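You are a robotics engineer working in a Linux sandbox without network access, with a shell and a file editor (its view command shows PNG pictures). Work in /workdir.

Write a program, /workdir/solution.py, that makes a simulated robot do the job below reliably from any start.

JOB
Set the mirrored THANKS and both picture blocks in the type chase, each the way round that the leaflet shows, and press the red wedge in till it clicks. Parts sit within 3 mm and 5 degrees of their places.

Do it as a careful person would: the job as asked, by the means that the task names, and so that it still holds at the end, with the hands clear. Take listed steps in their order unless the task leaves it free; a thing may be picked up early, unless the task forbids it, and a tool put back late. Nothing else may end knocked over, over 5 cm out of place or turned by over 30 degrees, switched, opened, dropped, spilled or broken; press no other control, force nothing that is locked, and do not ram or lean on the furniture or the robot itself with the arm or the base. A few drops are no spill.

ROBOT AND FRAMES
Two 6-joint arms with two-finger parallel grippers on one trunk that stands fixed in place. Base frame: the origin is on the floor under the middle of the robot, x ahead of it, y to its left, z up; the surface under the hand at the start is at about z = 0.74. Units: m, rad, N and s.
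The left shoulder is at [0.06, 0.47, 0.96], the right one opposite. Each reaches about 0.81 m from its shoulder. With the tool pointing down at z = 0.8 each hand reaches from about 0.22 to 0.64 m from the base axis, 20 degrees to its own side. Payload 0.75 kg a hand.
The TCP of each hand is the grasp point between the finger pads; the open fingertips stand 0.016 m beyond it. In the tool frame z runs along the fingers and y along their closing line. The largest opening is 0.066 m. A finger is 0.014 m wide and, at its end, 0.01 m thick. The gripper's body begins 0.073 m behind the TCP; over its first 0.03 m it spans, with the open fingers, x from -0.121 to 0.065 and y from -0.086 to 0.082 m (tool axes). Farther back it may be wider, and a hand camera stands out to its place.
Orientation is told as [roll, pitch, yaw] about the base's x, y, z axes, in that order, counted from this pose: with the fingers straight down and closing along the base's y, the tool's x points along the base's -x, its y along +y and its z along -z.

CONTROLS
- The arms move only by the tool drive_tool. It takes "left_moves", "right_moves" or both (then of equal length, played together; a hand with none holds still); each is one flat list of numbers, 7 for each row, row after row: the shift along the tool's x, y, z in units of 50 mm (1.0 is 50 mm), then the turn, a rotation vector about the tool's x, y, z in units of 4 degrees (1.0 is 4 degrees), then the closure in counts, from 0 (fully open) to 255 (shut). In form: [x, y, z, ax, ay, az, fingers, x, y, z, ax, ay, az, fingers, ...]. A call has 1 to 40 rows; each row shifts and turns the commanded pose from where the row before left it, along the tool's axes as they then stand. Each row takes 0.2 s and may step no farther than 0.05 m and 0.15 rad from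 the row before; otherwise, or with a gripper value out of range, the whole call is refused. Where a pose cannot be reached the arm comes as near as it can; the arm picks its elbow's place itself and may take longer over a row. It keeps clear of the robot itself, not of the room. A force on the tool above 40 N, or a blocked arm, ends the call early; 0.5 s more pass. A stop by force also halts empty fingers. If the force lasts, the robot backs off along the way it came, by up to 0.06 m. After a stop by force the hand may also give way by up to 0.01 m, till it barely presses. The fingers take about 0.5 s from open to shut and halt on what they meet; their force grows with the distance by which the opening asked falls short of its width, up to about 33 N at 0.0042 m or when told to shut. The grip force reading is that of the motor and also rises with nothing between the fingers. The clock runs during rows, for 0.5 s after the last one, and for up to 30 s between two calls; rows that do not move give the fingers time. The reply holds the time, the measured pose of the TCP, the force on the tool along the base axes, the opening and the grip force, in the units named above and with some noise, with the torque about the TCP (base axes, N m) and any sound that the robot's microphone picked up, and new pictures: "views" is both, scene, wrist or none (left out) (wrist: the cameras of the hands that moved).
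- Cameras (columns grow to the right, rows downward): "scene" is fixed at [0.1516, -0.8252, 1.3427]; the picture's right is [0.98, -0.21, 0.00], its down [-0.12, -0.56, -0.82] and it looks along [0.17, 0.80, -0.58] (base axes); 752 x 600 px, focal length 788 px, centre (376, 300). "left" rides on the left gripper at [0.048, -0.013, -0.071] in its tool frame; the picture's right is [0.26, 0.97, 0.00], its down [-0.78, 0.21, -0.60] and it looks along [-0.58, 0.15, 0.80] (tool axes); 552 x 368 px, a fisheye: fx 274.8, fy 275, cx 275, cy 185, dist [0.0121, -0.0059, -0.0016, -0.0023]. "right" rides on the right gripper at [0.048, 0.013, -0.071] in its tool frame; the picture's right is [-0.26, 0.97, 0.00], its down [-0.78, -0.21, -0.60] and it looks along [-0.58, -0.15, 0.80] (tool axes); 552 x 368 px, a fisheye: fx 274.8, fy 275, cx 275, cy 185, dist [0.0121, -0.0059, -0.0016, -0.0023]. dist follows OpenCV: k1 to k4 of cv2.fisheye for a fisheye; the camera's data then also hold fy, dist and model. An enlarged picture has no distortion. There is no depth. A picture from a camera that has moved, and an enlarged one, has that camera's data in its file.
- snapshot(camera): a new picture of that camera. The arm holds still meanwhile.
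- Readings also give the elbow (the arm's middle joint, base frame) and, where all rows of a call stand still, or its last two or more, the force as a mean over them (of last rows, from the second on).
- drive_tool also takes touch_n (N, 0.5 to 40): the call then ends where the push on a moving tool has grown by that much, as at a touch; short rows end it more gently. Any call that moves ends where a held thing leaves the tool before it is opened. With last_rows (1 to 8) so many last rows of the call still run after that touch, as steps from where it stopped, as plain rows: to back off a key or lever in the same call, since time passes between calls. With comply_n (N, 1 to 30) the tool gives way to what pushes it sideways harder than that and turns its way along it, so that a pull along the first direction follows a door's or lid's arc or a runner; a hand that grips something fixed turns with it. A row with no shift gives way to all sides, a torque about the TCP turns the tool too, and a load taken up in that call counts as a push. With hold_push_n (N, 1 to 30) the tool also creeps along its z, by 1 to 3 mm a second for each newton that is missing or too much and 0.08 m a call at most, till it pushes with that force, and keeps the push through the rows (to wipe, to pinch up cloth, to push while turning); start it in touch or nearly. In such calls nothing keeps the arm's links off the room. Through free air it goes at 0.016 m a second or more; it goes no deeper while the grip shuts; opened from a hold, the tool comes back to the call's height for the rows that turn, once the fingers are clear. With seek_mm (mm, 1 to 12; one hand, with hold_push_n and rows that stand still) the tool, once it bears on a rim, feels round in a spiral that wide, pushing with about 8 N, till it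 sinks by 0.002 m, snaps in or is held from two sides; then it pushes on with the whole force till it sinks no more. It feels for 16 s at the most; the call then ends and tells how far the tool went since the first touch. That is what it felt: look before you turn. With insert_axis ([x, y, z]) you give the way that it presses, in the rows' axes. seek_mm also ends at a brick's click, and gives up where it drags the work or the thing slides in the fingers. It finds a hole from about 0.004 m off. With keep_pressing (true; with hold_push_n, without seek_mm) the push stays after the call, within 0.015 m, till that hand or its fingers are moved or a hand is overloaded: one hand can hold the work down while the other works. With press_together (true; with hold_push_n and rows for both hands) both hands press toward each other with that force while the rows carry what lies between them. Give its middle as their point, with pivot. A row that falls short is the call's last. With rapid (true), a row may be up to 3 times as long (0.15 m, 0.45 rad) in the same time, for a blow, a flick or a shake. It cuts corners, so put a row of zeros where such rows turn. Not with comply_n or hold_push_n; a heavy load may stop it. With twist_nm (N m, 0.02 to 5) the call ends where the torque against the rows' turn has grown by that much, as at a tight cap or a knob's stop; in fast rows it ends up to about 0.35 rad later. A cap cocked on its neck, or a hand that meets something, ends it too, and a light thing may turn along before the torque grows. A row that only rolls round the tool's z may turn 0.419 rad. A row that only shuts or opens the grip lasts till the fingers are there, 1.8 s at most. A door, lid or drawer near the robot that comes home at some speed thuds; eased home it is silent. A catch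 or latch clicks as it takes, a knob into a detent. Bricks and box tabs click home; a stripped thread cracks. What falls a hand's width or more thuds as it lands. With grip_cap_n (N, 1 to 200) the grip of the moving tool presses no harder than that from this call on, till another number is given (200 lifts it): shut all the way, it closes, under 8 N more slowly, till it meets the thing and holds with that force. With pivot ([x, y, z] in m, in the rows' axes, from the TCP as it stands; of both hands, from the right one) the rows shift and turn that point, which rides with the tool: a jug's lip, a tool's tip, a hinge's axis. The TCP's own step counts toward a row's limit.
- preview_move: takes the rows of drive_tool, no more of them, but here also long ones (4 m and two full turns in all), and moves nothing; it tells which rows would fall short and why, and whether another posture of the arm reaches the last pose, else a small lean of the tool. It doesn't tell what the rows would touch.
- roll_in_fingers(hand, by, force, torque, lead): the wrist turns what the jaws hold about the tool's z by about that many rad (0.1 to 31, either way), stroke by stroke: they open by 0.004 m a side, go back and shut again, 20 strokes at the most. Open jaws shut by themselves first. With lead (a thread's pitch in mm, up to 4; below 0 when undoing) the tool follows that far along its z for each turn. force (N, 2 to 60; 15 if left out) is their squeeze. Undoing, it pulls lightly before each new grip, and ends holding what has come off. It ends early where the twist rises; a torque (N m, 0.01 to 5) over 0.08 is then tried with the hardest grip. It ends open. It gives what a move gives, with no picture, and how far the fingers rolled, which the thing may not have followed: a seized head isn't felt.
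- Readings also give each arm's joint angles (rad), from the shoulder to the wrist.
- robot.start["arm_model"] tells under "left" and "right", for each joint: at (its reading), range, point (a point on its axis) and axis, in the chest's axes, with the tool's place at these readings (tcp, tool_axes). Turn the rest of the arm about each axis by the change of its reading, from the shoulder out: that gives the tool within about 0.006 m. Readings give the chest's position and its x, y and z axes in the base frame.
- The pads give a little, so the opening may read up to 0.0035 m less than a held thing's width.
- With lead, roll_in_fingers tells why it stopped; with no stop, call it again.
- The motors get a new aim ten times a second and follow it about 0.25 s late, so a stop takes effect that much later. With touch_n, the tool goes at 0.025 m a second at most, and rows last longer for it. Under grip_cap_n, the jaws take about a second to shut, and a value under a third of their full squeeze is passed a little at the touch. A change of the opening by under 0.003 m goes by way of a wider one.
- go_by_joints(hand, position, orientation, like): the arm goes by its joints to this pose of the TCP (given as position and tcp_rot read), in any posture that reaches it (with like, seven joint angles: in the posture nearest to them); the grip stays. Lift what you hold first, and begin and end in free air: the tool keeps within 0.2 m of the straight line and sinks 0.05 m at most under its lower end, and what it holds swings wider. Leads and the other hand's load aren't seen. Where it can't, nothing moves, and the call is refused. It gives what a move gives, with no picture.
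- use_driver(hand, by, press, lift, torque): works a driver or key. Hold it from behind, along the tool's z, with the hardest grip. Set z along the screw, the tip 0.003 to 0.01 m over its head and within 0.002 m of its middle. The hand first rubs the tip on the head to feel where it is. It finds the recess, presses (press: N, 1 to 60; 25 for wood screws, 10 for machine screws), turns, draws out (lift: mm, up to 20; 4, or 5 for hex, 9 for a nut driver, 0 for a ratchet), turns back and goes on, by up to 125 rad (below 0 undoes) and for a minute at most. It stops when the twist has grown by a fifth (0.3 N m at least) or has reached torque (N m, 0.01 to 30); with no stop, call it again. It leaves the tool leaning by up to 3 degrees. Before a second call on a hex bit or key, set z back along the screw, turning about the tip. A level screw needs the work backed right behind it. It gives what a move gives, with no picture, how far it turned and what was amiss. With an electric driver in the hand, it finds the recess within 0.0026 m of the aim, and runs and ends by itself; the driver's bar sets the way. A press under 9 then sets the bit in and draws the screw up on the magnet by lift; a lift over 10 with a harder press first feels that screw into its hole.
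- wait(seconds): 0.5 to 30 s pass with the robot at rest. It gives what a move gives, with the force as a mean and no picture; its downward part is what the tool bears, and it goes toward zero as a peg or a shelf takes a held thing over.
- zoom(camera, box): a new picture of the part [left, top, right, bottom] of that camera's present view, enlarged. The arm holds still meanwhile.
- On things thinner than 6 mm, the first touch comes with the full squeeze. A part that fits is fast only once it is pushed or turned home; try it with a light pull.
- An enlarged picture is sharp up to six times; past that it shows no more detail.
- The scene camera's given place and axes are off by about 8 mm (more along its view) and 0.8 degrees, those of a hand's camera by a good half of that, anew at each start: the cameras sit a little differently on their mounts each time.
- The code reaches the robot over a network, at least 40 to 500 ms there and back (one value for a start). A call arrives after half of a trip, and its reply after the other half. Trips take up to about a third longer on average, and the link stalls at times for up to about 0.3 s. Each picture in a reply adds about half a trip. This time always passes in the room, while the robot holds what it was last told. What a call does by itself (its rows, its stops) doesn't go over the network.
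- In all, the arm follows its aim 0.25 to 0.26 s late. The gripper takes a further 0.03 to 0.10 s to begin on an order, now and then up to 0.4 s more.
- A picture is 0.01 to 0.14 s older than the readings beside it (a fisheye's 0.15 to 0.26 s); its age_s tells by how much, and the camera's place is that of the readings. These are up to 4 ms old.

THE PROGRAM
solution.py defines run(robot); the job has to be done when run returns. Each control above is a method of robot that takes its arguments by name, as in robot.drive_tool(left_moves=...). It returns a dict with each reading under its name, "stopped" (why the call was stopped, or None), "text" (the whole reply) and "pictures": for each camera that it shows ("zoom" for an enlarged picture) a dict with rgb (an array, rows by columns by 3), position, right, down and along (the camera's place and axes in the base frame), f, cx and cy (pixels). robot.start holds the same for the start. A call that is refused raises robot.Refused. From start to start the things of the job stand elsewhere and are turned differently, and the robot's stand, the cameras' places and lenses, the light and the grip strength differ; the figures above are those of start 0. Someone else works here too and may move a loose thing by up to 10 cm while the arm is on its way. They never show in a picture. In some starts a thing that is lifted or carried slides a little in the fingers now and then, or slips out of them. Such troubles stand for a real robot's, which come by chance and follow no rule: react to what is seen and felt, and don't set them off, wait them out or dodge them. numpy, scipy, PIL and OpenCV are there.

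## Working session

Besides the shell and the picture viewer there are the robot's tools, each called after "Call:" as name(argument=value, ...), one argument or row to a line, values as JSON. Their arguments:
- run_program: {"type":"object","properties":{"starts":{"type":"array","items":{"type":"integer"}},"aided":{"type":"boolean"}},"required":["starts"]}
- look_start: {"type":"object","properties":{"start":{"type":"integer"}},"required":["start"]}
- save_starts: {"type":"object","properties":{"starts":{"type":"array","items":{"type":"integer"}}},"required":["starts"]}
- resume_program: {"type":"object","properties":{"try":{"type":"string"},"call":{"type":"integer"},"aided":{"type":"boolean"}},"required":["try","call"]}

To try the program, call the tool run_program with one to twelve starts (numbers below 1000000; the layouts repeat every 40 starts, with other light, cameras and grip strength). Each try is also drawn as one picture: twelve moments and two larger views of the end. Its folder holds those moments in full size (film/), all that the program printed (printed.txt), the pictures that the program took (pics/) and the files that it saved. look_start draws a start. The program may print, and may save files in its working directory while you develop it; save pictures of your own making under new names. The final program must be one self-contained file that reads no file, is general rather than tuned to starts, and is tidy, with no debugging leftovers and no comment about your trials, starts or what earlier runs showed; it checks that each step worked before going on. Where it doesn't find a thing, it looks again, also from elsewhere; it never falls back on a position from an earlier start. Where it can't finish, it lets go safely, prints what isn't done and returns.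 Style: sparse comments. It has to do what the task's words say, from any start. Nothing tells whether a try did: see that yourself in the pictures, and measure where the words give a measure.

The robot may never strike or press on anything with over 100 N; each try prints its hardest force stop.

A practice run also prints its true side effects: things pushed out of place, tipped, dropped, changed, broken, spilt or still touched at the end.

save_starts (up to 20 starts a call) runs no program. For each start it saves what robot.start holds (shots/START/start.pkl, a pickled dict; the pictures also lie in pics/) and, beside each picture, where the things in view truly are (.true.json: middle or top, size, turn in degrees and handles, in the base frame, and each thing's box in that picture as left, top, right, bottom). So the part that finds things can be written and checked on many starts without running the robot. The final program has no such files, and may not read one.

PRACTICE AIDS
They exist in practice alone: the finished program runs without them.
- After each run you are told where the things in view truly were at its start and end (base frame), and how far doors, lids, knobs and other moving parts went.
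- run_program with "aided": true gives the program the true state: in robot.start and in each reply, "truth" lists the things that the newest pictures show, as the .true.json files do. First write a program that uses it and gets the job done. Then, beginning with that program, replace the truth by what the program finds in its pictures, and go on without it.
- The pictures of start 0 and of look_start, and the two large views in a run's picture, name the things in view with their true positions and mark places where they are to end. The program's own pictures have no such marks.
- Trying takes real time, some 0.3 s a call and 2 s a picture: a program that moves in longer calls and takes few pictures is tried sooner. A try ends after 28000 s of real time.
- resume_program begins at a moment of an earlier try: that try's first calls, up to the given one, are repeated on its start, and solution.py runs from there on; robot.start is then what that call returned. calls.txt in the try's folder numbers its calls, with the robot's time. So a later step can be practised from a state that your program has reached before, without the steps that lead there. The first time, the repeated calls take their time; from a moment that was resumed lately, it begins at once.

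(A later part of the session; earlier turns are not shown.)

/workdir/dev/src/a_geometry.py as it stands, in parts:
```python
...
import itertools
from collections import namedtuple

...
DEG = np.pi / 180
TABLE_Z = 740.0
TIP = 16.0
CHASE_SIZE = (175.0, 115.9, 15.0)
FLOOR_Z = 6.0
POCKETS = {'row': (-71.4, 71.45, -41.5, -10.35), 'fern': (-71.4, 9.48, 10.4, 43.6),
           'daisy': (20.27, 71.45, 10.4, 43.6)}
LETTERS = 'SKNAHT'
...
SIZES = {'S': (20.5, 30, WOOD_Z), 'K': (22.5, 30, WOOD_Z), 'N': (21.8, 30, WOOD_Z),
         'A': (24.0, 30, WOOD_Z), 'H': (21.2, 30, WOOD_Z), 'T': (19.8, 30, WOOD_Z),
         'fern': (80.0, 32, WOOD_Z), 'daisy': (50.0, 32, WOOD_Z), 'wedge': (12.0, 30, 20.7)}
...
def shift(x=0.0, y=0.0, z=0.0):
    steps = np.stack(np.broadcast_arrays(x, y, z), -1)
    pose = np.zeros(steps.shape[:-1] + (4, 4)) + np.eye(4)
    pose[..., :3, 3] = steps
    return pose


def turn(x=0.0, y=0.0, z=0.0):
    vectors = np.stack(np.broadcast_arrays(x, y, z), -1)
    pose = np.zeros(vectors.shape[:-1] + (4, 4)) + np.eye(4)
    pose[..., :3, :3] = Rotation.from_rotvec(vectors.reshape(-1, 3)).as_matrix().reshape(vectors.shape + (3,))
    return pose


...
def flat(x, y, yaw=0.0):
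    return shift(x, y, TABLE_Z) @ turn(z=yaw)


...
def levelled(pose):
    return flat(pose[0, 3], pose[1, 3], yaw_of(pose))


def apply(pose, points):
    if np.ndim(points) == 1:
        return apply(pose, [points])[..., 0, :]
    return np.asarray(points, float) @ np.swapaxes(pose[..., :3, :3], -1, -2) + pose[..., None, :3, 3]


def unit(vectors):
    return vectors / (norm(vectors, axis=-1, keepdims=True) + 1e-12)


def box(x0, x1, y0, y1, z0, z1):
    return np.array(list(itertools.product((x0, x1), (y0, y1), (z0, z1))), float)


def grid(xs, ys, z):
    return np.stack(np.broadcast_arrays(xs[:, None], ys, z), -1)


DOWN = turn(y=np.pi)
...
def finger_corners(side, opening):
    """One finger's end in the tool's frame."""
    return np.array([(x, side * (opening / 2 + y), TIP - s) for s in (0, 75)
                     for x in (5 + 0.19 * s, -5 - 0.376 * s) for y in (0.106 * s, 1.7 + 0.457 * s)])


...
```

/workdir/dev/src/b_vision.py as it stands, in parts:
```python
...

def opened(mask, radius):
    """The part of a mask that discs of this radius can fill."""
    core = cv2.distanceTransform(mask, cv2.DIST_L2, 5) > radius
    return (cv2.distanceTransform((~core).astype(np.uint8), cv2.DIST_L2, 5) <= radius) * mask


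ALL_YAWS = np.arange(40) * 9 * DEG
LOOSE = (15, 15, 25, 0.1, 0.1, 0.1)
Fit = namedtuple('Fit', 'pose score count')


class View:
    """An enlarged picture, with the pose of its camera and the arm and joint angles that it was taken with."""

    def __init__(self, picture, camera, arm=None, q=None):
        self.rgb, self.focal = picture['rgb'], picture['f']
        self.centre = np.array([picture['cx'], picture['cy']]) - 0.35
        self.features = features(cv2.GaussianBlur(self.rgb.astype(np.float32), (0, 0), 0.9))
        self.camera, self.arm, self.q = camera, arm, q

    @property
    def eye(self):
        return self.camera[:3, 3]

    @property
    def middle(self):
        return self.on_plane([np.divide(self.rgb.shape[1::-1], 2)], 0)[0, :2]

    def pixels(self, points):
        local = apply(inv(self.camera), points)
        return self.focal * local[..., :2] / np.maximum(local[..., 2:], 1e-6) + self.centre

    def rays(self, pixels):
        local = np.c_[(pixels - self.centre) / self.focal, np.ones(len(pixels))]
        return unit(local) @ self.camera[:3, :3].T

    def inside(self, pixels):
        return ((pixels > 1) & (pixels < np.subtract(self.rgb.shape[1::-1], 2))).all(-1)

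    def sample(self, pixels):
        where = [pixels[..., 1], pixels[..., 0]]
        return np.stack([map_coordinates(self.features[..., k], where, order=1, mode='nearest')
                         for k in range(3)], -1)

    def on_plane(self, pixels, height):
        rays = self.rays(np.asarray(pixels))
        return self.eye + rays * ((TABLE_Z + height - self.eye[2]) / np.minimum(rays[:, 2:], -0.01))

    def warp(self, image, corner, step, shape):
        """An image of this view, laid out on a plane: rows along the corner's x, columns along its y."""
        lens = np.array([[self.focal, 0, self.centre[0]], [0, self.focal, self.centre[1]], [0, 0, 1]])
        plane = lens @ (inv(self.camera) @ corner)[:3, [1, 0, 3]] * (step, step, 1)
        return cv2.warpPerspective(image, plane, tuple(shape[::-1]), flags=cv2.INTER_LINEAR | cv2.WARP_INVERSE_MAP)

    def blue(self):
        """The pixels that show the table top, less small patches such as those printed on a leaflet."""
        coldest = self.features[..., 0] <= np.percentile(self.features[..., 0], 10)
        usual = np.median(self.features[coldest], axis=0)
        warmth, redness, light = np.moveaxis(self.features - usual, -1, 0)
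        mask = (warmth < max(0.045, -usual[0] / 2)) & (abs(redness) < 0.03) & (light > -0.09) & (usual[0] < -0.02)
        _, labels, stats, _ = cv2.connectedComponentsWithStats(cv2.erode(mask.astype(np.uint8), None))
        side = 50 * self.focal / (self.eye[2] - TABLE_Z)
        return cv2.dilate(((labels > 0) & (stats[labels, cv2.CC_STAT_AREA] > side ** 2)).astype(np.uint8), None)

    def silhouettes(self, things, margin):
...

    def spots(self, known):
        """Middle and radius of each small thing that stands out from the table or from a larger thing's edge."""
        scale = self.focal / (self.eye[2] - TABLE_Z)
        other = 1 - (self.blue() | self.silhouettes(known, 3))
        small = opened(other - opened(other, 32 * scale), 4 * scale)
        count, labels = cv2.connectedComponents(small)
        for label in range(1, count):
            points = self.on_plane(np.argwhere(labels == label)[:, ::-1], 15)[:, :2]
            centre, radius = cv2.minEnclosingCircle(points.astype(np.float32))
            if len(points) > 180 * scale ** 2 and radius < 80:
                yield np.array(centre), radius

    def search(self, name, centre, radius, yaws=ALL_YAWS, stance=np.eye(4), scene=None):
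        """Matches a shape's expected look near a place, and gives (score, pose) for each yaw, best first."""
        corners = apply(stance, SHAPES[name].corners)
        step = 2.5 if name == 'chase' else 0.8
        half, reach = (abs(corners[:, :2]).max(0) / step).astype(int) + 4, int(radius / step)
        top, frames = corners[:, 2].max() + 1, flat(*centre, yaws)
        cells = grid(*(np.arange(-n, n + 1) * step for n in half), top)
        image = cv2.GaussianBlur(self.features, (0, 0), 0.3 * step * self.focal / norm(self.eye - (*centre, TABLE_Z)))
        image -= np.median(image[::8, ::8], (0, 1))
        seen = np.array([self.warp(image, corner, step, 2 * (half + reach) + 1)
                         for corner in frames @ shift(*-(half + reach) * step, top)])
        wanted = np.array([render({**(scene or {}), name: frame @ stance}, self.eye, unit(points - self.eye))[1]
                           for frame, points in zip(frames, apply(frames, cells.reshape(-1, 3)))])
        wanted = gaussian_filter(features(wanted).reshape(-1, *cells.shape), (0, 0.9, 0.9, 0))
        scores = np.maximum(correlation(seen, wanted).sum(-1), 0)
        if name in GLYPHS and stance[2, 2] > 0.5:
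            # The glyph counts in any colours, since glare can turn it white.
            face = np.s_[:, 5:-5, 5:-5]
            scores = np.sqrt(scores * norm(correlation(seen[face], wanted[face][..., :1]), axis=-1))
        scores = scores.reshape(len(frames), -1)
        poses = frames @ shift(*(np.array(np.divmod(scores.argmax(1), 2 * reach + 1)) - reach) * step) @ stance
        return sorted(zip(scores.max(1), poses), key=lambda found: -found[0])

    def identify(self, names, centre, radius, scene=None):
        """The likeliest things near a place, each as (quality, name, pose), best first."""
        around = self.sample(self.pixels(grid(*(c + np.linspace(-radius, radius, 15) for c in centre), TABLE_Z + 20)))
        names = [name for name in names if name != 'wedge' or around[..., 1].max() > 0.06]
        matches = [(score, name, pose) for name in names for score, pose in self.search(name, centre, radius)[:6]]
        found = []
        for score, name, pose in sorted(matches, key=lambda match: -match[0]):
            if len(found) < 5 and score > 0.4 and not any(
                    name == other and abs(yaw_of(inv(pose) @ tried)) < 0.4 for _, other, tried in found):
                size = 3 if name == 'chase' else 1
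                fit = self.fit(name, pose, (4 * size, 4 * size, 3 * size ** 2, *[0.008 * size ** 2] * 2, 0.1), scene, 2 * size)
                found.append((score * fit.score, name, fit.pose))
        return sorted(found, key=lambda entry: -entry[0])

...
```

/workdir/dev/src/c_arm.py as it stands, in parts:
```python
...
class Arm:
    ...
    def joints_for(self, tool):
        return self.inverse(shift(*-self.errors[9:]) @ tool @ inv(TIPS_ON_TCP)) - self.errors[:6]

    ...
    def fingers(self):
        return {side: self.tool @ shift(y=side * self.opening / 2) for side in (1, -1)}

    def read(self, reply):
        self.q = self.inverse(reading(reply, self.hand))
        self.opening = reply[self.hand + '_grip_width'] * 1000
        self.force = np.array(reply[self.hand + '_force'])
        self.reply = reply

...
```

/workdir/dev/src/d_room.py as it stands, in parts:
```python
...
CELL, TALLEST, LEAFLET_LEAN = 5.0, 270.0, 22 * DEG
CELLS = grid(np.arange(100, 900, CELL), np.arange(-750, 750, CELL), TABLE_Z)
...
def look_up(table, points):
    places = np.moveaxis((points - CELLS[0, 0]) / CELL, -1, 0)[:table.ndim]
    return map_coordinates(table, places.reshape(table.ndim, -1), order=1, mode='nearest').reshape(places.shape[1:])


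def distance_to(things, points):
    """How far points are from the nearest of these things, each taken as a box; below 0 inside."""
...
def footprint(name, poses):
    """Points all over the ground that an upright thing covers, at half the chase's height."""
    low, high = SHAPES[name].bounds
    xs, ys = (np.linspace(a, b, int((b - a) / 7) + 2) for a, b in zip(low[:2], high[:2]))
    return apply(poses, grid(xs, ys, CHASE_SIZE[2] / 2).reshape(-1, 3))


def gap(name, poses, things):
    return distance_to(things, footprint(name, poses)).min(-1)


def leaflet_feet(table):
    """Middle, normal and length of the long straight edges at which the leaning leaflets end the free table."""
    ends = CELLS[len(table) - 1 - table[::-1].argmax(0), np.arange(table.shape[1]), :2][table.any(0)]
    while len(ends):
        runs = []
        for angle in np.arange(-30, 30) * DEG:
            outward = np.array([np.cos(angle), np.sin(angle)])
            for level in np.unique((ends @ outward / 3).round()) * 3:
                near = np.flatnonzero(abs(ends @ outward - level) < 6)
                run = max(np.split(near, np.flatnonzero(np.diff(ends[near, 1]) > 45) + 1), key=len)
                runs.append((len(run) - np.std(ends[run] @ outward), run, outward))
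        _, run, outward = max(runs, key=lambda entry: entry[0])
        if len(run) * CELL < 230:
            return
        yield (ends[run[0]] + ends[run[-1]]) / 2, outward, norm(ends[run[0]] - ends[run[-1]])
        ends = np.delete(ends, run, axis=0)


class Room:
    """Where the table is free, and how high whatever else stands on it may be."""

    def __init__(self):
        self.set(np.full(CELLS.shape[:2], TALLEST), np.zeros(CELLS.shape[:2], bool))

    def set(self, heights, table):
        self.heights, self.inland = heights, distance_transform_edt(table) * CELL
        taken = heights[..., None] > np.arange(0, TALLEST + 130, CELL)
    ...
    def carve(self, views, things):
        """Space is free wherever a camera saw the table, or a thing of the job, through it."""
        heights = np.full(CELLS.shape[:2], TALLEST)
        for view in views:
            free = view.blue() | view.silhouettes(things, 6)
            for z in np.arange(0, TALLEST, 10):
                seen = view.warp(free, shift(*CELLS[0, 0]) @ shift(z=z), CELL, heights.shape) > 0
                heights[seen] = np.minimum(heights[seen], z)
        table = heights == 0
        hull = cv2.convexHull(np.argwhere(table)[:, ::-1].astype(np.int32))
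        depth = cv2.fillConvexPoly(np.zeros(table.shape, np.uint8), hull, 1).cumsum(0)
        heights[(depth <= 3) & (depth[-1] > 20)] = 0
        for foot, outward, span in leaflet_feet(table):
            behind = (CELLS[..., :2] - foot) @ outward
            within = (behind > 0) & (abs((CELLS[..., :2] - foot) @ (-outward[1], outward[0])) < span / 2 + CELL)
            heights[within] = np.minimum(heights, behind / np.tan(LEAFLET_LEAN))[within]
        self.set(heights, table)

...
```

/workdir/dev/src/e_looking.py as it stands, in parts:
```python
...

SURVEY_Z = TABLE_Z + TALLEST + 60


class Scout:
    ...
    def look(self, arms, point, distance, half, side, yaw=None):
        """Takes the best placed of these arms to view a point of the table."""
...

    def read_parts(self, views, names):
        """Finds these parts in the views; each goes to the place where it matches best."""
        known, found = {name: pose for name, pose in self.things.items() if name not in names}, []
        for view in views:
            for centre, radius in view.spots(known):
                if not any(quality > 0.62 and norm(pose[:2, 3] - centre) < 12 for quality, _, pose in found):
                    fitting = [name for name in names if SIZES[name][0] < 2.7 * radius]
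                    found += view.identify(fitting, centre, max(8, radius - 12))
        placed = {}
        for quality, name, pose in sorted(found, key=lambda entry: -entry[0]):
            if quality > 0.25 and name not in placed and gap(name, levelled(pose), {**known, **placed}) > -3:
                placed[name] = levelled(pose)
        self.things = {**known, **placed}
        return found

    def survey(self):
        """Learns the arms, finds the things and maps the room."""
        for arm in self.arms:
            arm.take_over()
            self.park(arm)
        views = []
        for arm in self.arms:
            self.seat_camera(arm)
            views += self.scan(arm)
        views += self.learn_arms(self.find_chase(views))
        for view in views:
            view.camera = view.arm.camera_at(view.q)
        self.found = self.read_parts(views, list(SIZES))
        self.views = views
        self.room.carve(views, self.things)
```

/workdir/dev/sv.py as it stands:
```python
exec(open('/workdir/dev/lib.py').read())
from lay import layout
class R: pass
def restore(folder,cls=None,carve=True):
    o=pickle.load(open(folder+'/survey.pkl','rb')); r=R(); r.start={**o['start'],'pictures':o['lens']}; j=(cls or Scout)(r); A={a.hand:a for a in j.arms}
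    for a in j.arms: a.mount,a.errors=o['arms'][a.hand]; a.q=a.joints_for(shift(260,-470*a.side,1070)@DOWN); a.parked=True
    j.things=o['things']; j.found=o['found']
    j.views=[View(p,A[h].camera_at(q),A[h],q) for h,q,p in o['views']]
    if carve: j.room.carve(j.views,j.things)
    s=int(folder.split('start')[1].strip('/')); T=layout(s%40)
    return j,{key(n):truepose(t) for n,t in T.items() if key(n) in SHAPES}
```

View /workdir/v/a.png

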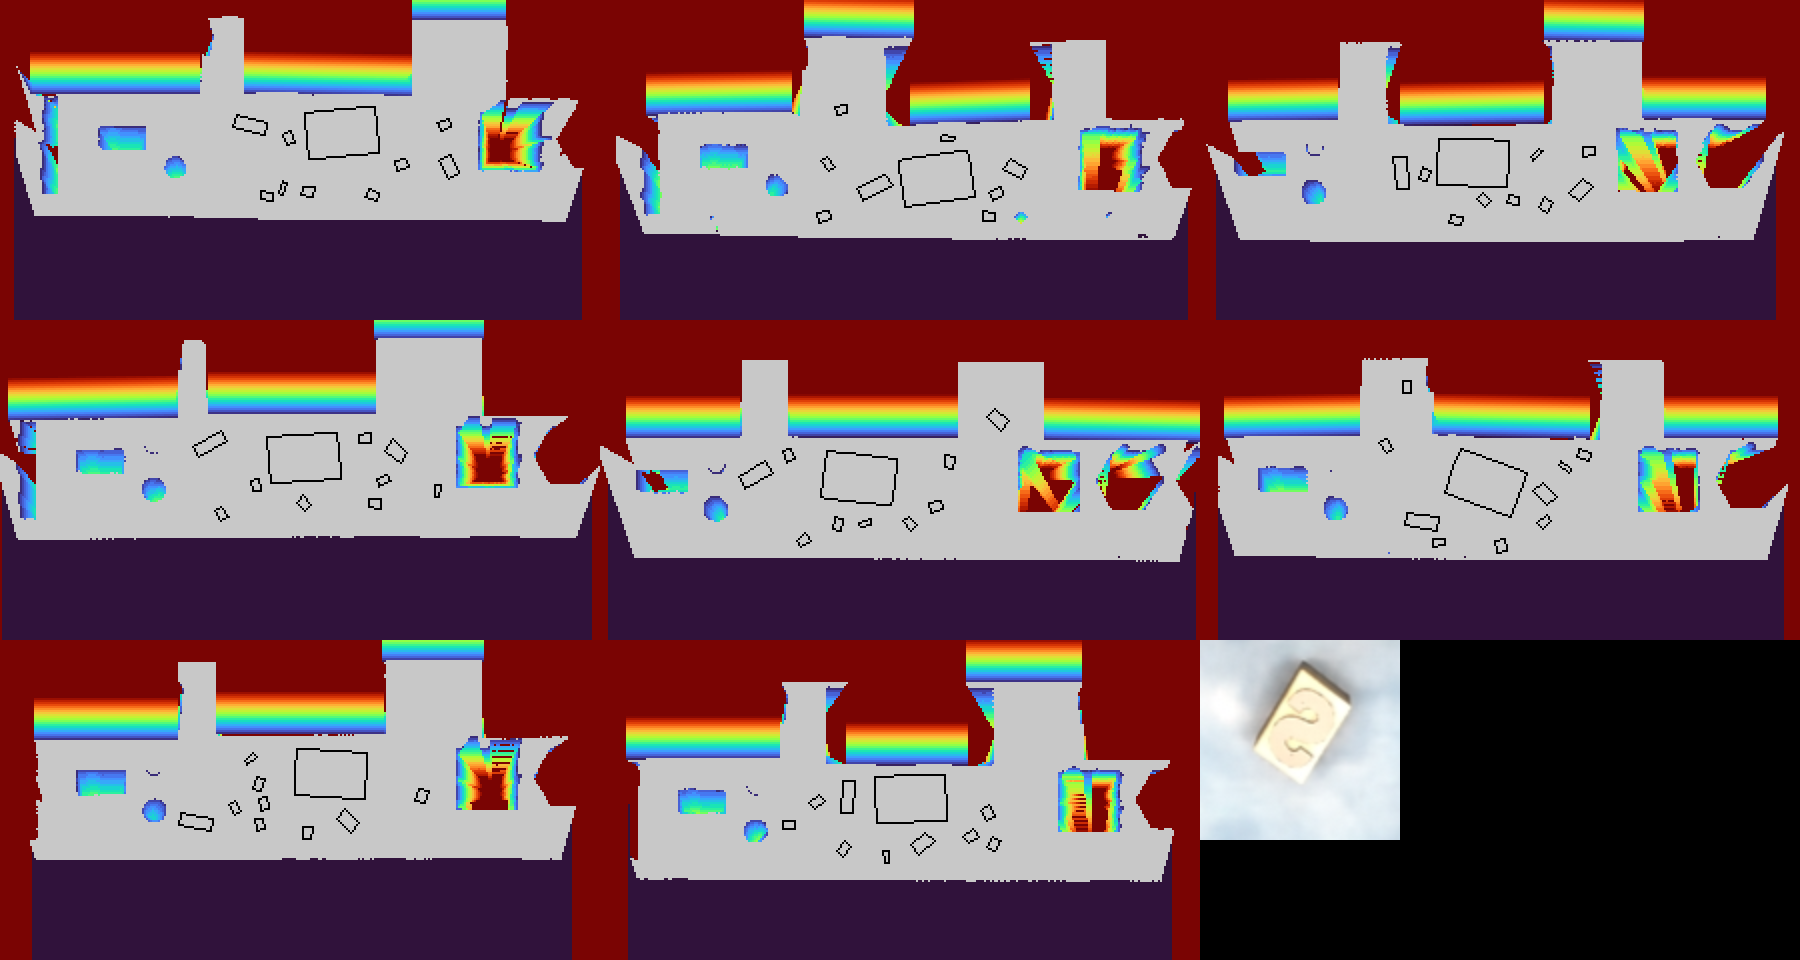

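```bash
cd /workdir; python - <<'E'
p='/workdir/dev/src/b_vision.py'; s=open(p).read()
a=s.index('    def spots('); b=s.index('    def search(')
s=s[:a]+s[b:]
a=s.index('def opened('); b=s.index('ALL_YAWS =')
s=s[:a]+s[b:]
s=s.replace("def identify(self, names, centre, radius, scene=None):","def identify(self, names, centre, radius, yaws=ALL_YAWS, scene=None):").replace("self.search(name, centre, radius)[:6]","self.search(name, centre, radius, yaws)[:6]")
s=s.replace("np.arange(40) * 9 * DEG","np.arange(36) * 10 * DEG")
open(p,'w').write(s)
p='/workdir/dev/src/d_room.py'; s=open(p).read()
a=s.index('def leaflet_feet'); b=s.index('class Room')
s=s[:a]+'''def opened(mask, radius):
    """The part of a mask that discs of this radius can fill."""
    return mask & (distance_transform_edt(distance_transform_edt(mask) <= radius) <= radius + 0.5)


def spots(views, known):
    """Middle and radius of each small unknown thing on the table, also where it is close to a large one."""
    layout = shift(*CELLS[0, 0]) @ shift(z=14), CELL / 2, np.multiply(CELLS.shape[:2], 2)
    free = np.sum([view.warp(view.blue() | view.silhouettes(known, 3), *layout) for view in views], axis=0)
    seen = np.sum([view.warp(np.ones(view.rgb.shape[:2], np.uint8), *layout) for view in views], axis=0)
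    other = free <= 0.35 * seen
    count, labels = cv2.connectedComponents(opened(other & ~opened(other, 12), 1.5).astype(np.uint8))
    for label in range(1, count):
        points = np.argwhere((labels == label) & (seen > 0)) * CELL / 2 + CELLS[0, 0, :2]
        if len(points) > 30:
            centre, radius = cv2.minEnclosingCircle(points.astype(np.float32))
            if radius < 80 and abs(centre[1]) < 560:
                yield np.array(centre), radius


def leaflet_feet(table):
    """Middle, normal and length of the long straight edges at which the leaning leaflets end the free table."""
    ends = CELLS[:-8][table[:-8] & ~np.any([table[k:len(table) - 8 + k] for k in range(1, 9)], axis=0)][:, :2]
    ends = ends[np.argsort(ends[:, 1])]
    ends = ends[ends[:, 0] < ends[:, 0].max() - 60]
    while len(ends):
        runs = []
        for angle in np.arange(-30, 30) * DEG:
            outward = np.array([np.cos(angle), np.sin(angle)])
            for level in np.unique((ends @ outward / 3).round()) * 3:
                near = np.flatnonzero(abs(ends @ outward - level) < 6)
                run = max(np.split(near, np.flatnonzero(np.diff(ends[near, 1]) > 45) + 1), key=len)
                runs.append((len(run) - np.std(ends[run] @ outward), run, outward))
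        _, run, outward = max(runs, key=lambda entry: entry[0])
        if len(run) * CELL < 200:
            return
        middle = (ends[run[0]] + ends[run[-1]]) / 2
        yield middle + outward * np.mean((ends[run] - middle) @ outward), outward, 2 * norm(ends[run[0]] - middle)
        ends = np.delete(ends, run, axis=0)


'''+s[b:]
s=s.replace("heights[within] = np.minimum(heights, behind / np.tan(LEAFLET_LEAN))[within]","heights[within] = np.minimum(behind[within] / np.tan(LEAFLET_LEAN), TALLEST)")
open(p,'w').write(s)
p='/workdir/dev/src/e_looking.py'; s=open(p).read()
a=s.index('    def read_parts('); b=s.index('    def survey(')
s=s[:a]+'''    @property
    def missing(self):
        return [name for name in SIZES if name not in self.things]

    def read_spot(self, views, centre, radius):
        """What the missing parts' looks make of a spot, from as many of the views as that takes."""
        found = []
        for view in filter(None, views):
            found += view.identify([name for name in self.missing if SIZES[name][0] < 3 * radius],
                                   centre, max(8, radius - 12))
            if max([quality for quality, _, _ in found], default=0) > 0.55:
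                break
        return found

    def take_in(self, found):
        for quality, name, pose in sorted(found, key=lambda entry: -entry[0]):
            if quality > 0.3 and name in self.missing and gap(name, levelled(pose), self.things) > -3:
                self.things[name] = levelled(pose)

    def find_parts(self, views):
        """Finds the missing parts in these views, then looks more closely at spots that are left over."""
        places, found = list(spots(views, self.things)), []
        for centre, radius in places:
            point = np.r_[centre, TABLE_Z]
            showing = [view for view in views if view.inside(view.pixels(point + box(-15, 15, -15, 15, 0, 20))).all()]
            showing.sort(key=lambda view: abs(unit(view.eye - point)[2] - 0.87))
            found.append(self.read_spot(showing[:3], centre, radius))
        self.take_in(sum(found, []))
        promise = [max([quality for quality, _, _ in entries], default=0) for entries in found]
        for k in np.argsort(promise)[::-1][:14]:
            centre, radius = places[k]
            if self.missing and distance_to(self.things, np.r_[centre, TABLE_Z + 10]) > 3:
                closer = (self.look(self.arms, centre, 230, radius + 45, side) for side in SIDES)
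                self.take_in(self.read_spot(closer, centre, radius))

'''+s[b:]
s=s.replace('''        self.found = self.read_parts(views, list(SIZES))
        self.views = views
        self.room.carve(views, self.things)
''','''        self.views = views
        self.room.carve(views, self.things)
        self.find_parts(views)
        self.room.carve(views, self.things)
''').replace("SURVEY_Z = TABLE_Z + TALLEST + 60\n","SURVEY_Z = TABLE_Z + TALLEST + 60\nSIDES = ((-0.45, 0.25), (-0.2, -0.5))\n")
open(p,'w').write(s)
E
cat > dev/src/f_planning.py <<'E'


# ---------------------------------------------------------------- planning

ORDER = [*LETTERS, 'fern', 'daisy', 'wedge']
HOVER, ALLOWANCE = 36.0, 11.0
TILTS = np.array([-45, -35, -25, -12, 0, 10, 18, 26, 33]) * DEG
SKEWS = np.array([0, -18, 18]) * DEG
RELAY_COST = 1.2

Grasp = namedtuple('Grasp', 'arm pose width quarter tilt')
Move = namedtuple('Move', 'cost name grasp skew to')


def pinch(x, y, z, quarter, tilt):
    """The tool's pose in a thing's frame, with the fingertips' lower corners at this point."""
    return shift(x, y, z + 5 * abs(np.sin(tilt))) @ turn(z=quarter * 90 * DEG) @ DOWN @ turn(y=tilt) @ shift(z=-TIP)


def seat(name):
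    """Where a part belongs in the chase."""
    x0, x1, y0, y1 = POCKETS.get(name, POCKETS['row'])
    if name in POCKETS:
        x = (x0 + x1) / 2
    elif name == 'wedge':
        x = x1 - SIZES[name][0] / 2 - 0.5
    else:
        x = x0 + sum(SIZES[letter][0] for letter in LETTERS[:LETTERS.index(name)]) + SIZES[name][0] / 2
    return shift(x, (y0 + y1) / 2, FLOOR_Z)


def ways_round(name):
    return turn(z=np.array([0, np.pi] if name in ('N', 'wedge') else [0]))


def finger_points(opening):
    ends = np.array([finger_corners(side, opening) for side in (1, -1)]).reshape(2, 2, 4, 3)
    rings = np.concatenate([ends[:, 0] + (ends[:, 1] - ends[:, 0]) * s / 75 for s in (0, 6, 12, 18, 26, 36)])
    return np.concatenate([rings, (rings[:, :2] + rings[:, 2:]) / 2], axis=1).reshape(-1, 3)


class Planner(Scout):
    """Chooses hands and grasps, and where to set a part down when no one grasp will do."""

    def __init__(self, robot):
        super().__init__(robot)
        self.setbacks = Counter()

    def others(self, *names):
        return {name: pose for name, pose in self.things.items() if name not in names}

    def grasps(self, name):
        return [Grasp(arm, pinch(0, 0, 12.5 if name == 'wedge' else 10.5, quarter, tilt), width, quarter, tilt)
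                for quarter, width in enumerate(SIZES[name][1::-1] * 2) if width < 55
                for arm in self.arms for tilt in TILTS]

    def strain(self, grasps, poses):
        """How awkward each grasp is with the thing at each pose, for the joints and for the room."""
        costs = []
        for grasp in grasps:
            tools = shift(z=[[0], [HOVER]]) @ poses @ grasp.pose
            margin = grasp.arm.margin(grasp.arm.joints_for(tools)).min(0)
            clearance = np.full(len(poses), -np.inf)
            clearance[margin > 0.05] = self.room.clearance(tools[:, margin > 0.05]).min(0)
            cost = 0.6 * np.maximum(1.25 - margin / 0.2, 0) ** 2 + np.maximum(1 - clearance / 18, 0) ** 2
            costs.append(np.where(clearance > -10, cost + 0.4 * (grasp.tilt / 0.6 - 0.15) ** 2, np.inf))
        return np.array(costs)

    def pick_costs(self, name, grasps, poses):
        costs = self.strain(grasps, poses)
        for row, grasp in zip(costs, grasps):
            points = apply(poses @ grasp.pose, finger_points(grasp.width + ALLOWANCE))
            row += 2 * np.maximum(1 - distance_to(self.others(name), points).min(-1) / 4, 0) ** 2
            row += self.setbacks[name, grasp.arm, grasp.quarter] * 0.4
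        return costs

    def seat_costs(self, name, grasps, chases):
        costs = np.min([self.strain(grasps, chases @ seat(name) @ way) for way in ways_round(name)], axis=0)
        unfit = np.array([grasp.quarter % 2 == 1 or grasp.tilt < -15 * DEG for grasp in grasps])
        return np.where(unfit[:, None], np.inf, 1.5 * costs)

    def free_places(self, name, avoid):
        """Poses on the table with room round them for a part and the fingers."""
        cells = CELLS[::7, ::7].reshape(-1, 3)
        room = np.minimum(distance_to({**self.others(name), **avoid}, cells + (0, 0, 8)), look_up(self.room.inland, cells))
        if avoid:
            room = np.minimum(room, distance_to(self.others(name), cells + (0, 0, 8)))
        room -= norm(SIZES[name][:2]) / 2
        keep = (room > 10) & (abs(cells[:, 1]) < 330) & (cells[:, 0] < 600)
        poses = flat(cells[keep, :1], cells[keep, 1:2], np.arange(12) * 30 * DEG).reshape(-1, 4, 4)
        return poses, np.repeat(np.maximum(1 - room[keep] / 30, 0) + abs(cells[keep, 1]) / 2000, 12)

    def plan(self, name, avoid=None):
        """The first move of the best way to a part's seat; with a place to avoid, a move out of that."""
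        grasps = self.grasps(name)
        picks = self.pick_costs(name, grasps, self.things[name] @ turn(z=SKEWS)) + (SKEWS != 0) * 1.5
        skews, picks = SKEWS[picks.argmin(1)], picks.min(1)
        seats = self.seat_costs(name, grasps, (avoid or self.things)['chase'][None])[:, 0]
        best = (picks + seats).argmin()
        move = Move(np.inf if avoid else picks[best] + seats[best], name, grasps[best], skews[best], None)
        extra = RELAY_COST * (2 if name == 'wedge' else 1)
        places, crowding = self.free_places(name, avoid or {}) if move.cost > extra + seats.min() else ([], [])
        if len(places):
            costs, onward = self.strain(grasps, places), seats
            for _ in range(3):
                rest = (costs + onward[:, None]).min(0) + crowding + extra
                onward = np.minimum(seats, (costs + rest).min(1))
            totals = picks[:, None] + costs + rest + norm((places - self.things[name])[:, :2, 3], axis=1) / 2000
            best, place = np.unravel_index(totals.argmin(), totals.shape)
            if totals.min() < move.cost:
                move = Move(totals.min(), name, grasps[best], skews[best], places[place])
        return move

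    def plan_pull(self, names, home):
        """A move that brings the chase's empty seats within easy reach, and the parts in its way; or None."""
        chase = self.things['chase']
        steps = grid(np.arange(-132, 45, 11.0), np.arange(-132, 133, 11.0), 0).reshape(-1, 3)
        steps = steps[np.argsort(norm(steps, axis=1))]
        chases = shift(*steps.T) @ chase

        def trouble(poses):
            return sum(np.minimum(self.seat_costs(name, self.grasps(name), poses).min(0), 30) for name in names)

        staying = trouble(chases[:1])[0]
        if staying < 0.3 * len(names) + 1:
            return None, []
        bars = [(-20, (POCKETS['row'][2] - CHASE_SIZE[1] / 2) / 2, 16.5), (-10, 0, 20.8),
                (-10, (POCKETS['fern'][3] + CHASE_SIZE[1] / 2) / 2, 14.4)]
        grasps = [Grasp(arm, pinch(x, y, FLOOR_Z + 3, quarter, tilt), width, quarter, tilt) for x, y, width in bars
                  for arm in self.arms for quarter in (0, 2) for tilt in TILTS]
        pulls = self.pick_costs('chase', grasps, chases[:1]) + self.strain(grasps, chases) / 3
        pulls += abs(np.cross([chase[:3, :3] @ apply(grasp.pose, (0, 0, TIP)) for grasp in grasps],
                              steps[:, None])[..., 2].T) / 3000
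        astray = norm((chases - home)[:, :2, 3], axis=1)
        totals = trouble(chases) + pulls.min(0) / 2 + 1 + astray / 100 + 4 * (astray > 45)
        totals[look_up(self.room.inland, footprint('chase', chases)).min(-1) < 4] = np.inf
        swept = shift(*(steps.T[..., None] * (0.33, 0.66, 1))) @ chase
        blocking = {name: gap('chase', swept, {name: self.things[name]}).min(-1) < 4
                    for name in names if name in self.things}
        totals += RELAY_COST * sum(blocking.values())
        best = totals.argmin()
        if best == 0 or totals[best] > staying:
            return None, []
        move = Move(totals[best], 'chase', grasps[pulls[:, best].argmin()], 0.0, chases[best])
        return move, [name for name, blocks in blocking.items() if blocks[best]]
E
sed -i 's/from collections import namedtuple/from collections import Counter, namedtuple/' dev/src/a_geometry.py
cat > dev/t18.py <<'E'
exec(open('/workdir/dev/sv.py').read())
def d(m): 
    g=m.grasp; return '%s %.1f %s q%d t%d%s%s'%(m.name,m.cost,g.arm.hand[0],g.quarter,round(g.tilt/DEG),' skew' if m.skew else '',' ->%d,%d'%tuple(m.to[:2,3]) if m.to is not None else '')
for run in sorted(glob.glob('runs/017*')):
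    j,T=restore(run,Planner); D=j.things['chase']@inv(T['chase']); t0=time.time()
    for n in j.missing: j.things[n]=D@T[n]
    home=j.things['chase']; print(run,home[:2,3],'seats',np.array([j.seat_costs(n,j.grasps(n),home[None]).min() for n in ORDER]))
    m,B=j.plan_pull(ORDER,home)
    if m:
        print('  pull',d(m),(m.to-home)[:2,3],B,m.grasp.width,np.array([j.seat_costs(n,j.grasps(n),m.to[None]).min() for n in ORDER]))
        for n in B: r=j.plan(n,{'chase':m.to}); print('  clear',d(r)); j.things[n]=r.to
        j.things['chase']=m.to
    out=[]
    for n in ORDER:
        for k in range(4):
            r=j.plan(n); out.append(d(r))
            if r.to is None: break
            j.things[n]=r.to
        j.things[n]=j.things['chase']@seat(n)
    print('  ',' | '.join(out),round(time.time()-t0))
E
timeout 550 python -u dev/t18.py
```

```text
runs/017_start1 [ 567.52 -104.82] seats [1.02 0.7  0.43 0.25 0.13 0.06  inf  inf 0.02]
  pull chase 3.0 r q0 t18 ->534,-126 [-33. -22.] [] 16.5 [0.15 0.09 0.01 0.01 0.01 0.01 0.85 0.15 0.01]
   S 2.5 l q0 t33 ->415,-85 | S 0.2 r q0 t18 | K 0.9 r q0 t0 | N 0.1 r q0 t10 | A 0.1 r q2 t0 | H 0.0 r q0 t10 | T 1.4 l q2 t18 ->415,-15 | T 0.0 r q0 t10 | fern 5.4 l q2 t33 skew ->415,-15 | fern 1.0 r q0 t26 | daisy 1.6 r q3 t10 ->485,-295 | daisy 0.2 r q0 t18 | wedge 0.3 r q0 t18 9
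runs/017_start12 [454.23 -90.49] seats [0.01 0.01 0.01 0.01 0.06 0.12 0.01 0.01 0.21]
   S 1.8 r q0 t-12 | K 0.0 r q2 t10 | N 1.4 l q0 t10 ->345,20 | N 0.0 r q2 t10 | A 0.4 r q2 t26 | H 1.4 l q0 t33 | T 1.6 l q3 t10 ->345,20 | T 0.2 r q2 t18 | fern 1.6 l q2 t0 ->380,55 | fern 0.2 r q2 t18 | daisy 0.0 r q2 t10 | wedge 0.3 r q0 t18 3
runs/017_start25 [493.8   67.29] seats [0.01 0.01 0.01 0.02 0.09 0.19 0.32 1.28 0.28]
   S 1.4 r q3 t10 ->345,-15 | S 0.0 l q2 t10 | K 0.0 l q2 t10 | N 0.3 l q0 t18 | A 1.3 r q0 t10 ->345,-15 | A 0.0 l q2 t10 | H 0.1 l q2 t18 | T 1.5 l q3 t10 ->380,20 | T 0.2 l q2 t18 | fern 0.4 l q2 t10 | daisy 2.9 r q2 t10 ->380,-50 | daisy 1.5 l q2 t33 | wedge 1.9 r q2 t26 skew 4
runs/017_start28 [554.59 -10.31] seats [0.3  0.54 0.86 1.15 0.74 0.47  inf  inf 0.32]
  pull chase 5.4 l q2 t26 ->510,-10 [-44.   0.] ['A'] 16.5 [0.06 0.11 0.25 0.28 0.13 0.08 0.77 0.76 0.01]
  clear A 2.0 r q3 t-12 ->415,-120
   S 2.0 r q2 t18 ->415,-50 | S 0.2 l q2 t18 | K 1.2 r q0 t26 | N 0.4 l q0 t18 | A 0.4 r q0 t18 | H 0.3 r q0 t10 | T 1.8 l q3 t10 ->415,-15 | T 0.1 r q0 t10 | fern 1.2 l q2 t26 | daisy 2.3 r q1 t10 ->555,-190 | daisy 0.9 r q0 t26 | wedge 0.1 r q0 t18 7
runs/017_start3 [503.84 101.9 ] seats [0.01 0.01 0.01 0.01 0.01 0.03 0.06 0.55 0.08]
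   S 0.3 l q2 t-12 | K 1.3 r q0 t10 ->380,-15 | K 0.0 l q2 t10 | N 0.0 l q0 t10 | A 1.4 r q3 t10 ->380,-15 | A 0.0 l q2 t10 | H 0.0 l q2 t10 | T 1.2 l q2 t0 | fern 0.1 l q2 t10 | daisy 3.2 r q2 t-25 ->380,-15 | daisy 0.7 l q2 t26 | wedge 0.1 l q0 t10 3
runs/017_start34 [493.21  36.51] seats [0.01 0.05 0.12 0.21 0.21 0.08  inf 0.23 0.03]
  pull chase 2.0 l q2 t10 ->460,58 [-33.  22.] [] 16.5 [0.01 0.01 0.01 0.01 0.01 0.02 0.2  0.18 0.07]
   S 1.5 r q1 t10 ->345,-85 | S 0.2 l q2 t18 | K 1.6 r q2 t10 ->345,-85 | K 0.2 l q2 t18 | N 6.8 l q1 t-45 skew ->555,195 | N 0.0 l q0 t10 | A 0.0 l q2 t0 | H 0.5 l q2 t10 | T 0.0 l q2 t10 | fern 0.3 l q2 t10 | daisy 1.1 r q2 t-12 | wedge 0.1 r q0 t18 7
runs/017_start37 [563.91 -76.4 ] seats [ inf 0.85 0.54 0.3  0.15 0.08  inf 0.84 0.02]
  pull chase 3.6 r q0 t33 ->541,-109 [-22. -33.] [] 20.8 [0.34 0.2  0.09 0.02 0.01 0.01 0.94 0.14 0.01]
   S 1.8 l q0 t10 ->415,55 | S 0.5 r q0 t26 | K 1.5 r q1 t10 ->415,-15 | K 0.3 r q0 t18 | N 1.4 l q0 t10 ->415,20 | N 0.2 r q2 t18 | A 0.0 r q0 t10 | H 1.4 l q3 t18 ->415,-15 | H 0.0 r q0 t10 | T 1.5 l q3 t18 ->415,-15 | T 0.0 r q0 t10 | fern 2.7 l q0 t10 ->450,55 | fern 1.3 r q0 t33 | daisy 0.5 r q2 t-12 | wedge 2.9 l q3 t26 ->415,-15 | wedge 0.0 r q0 t10 8
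runs/017_start4 [503.19 -27.2 ] seats [0.09 0.23 0.29 0.13 0.08 0.01 2.07 1.33 0.01]
  pull chase 2.5 r q0 t18 ->481,-16 [-22.  11.] [] 16.5 [0.01 0.08 0.15 0.09 0.02 0.01 0.52 0.23 0.01]
   S 1.7 r q1 t18 ->345,90 | S 0.0 l q2 t10 | K 0.5 r q0 t26 | N 0.2 l q0 t18 | A 0.1 r q0 t18 | H 0.8 l q2 t26 | T 1.2 l q2 t33 | fern 0.7 l q2 t26 | daisy 0.3 r q0 t18 | wedge 0.0 r q0 t10 6
```

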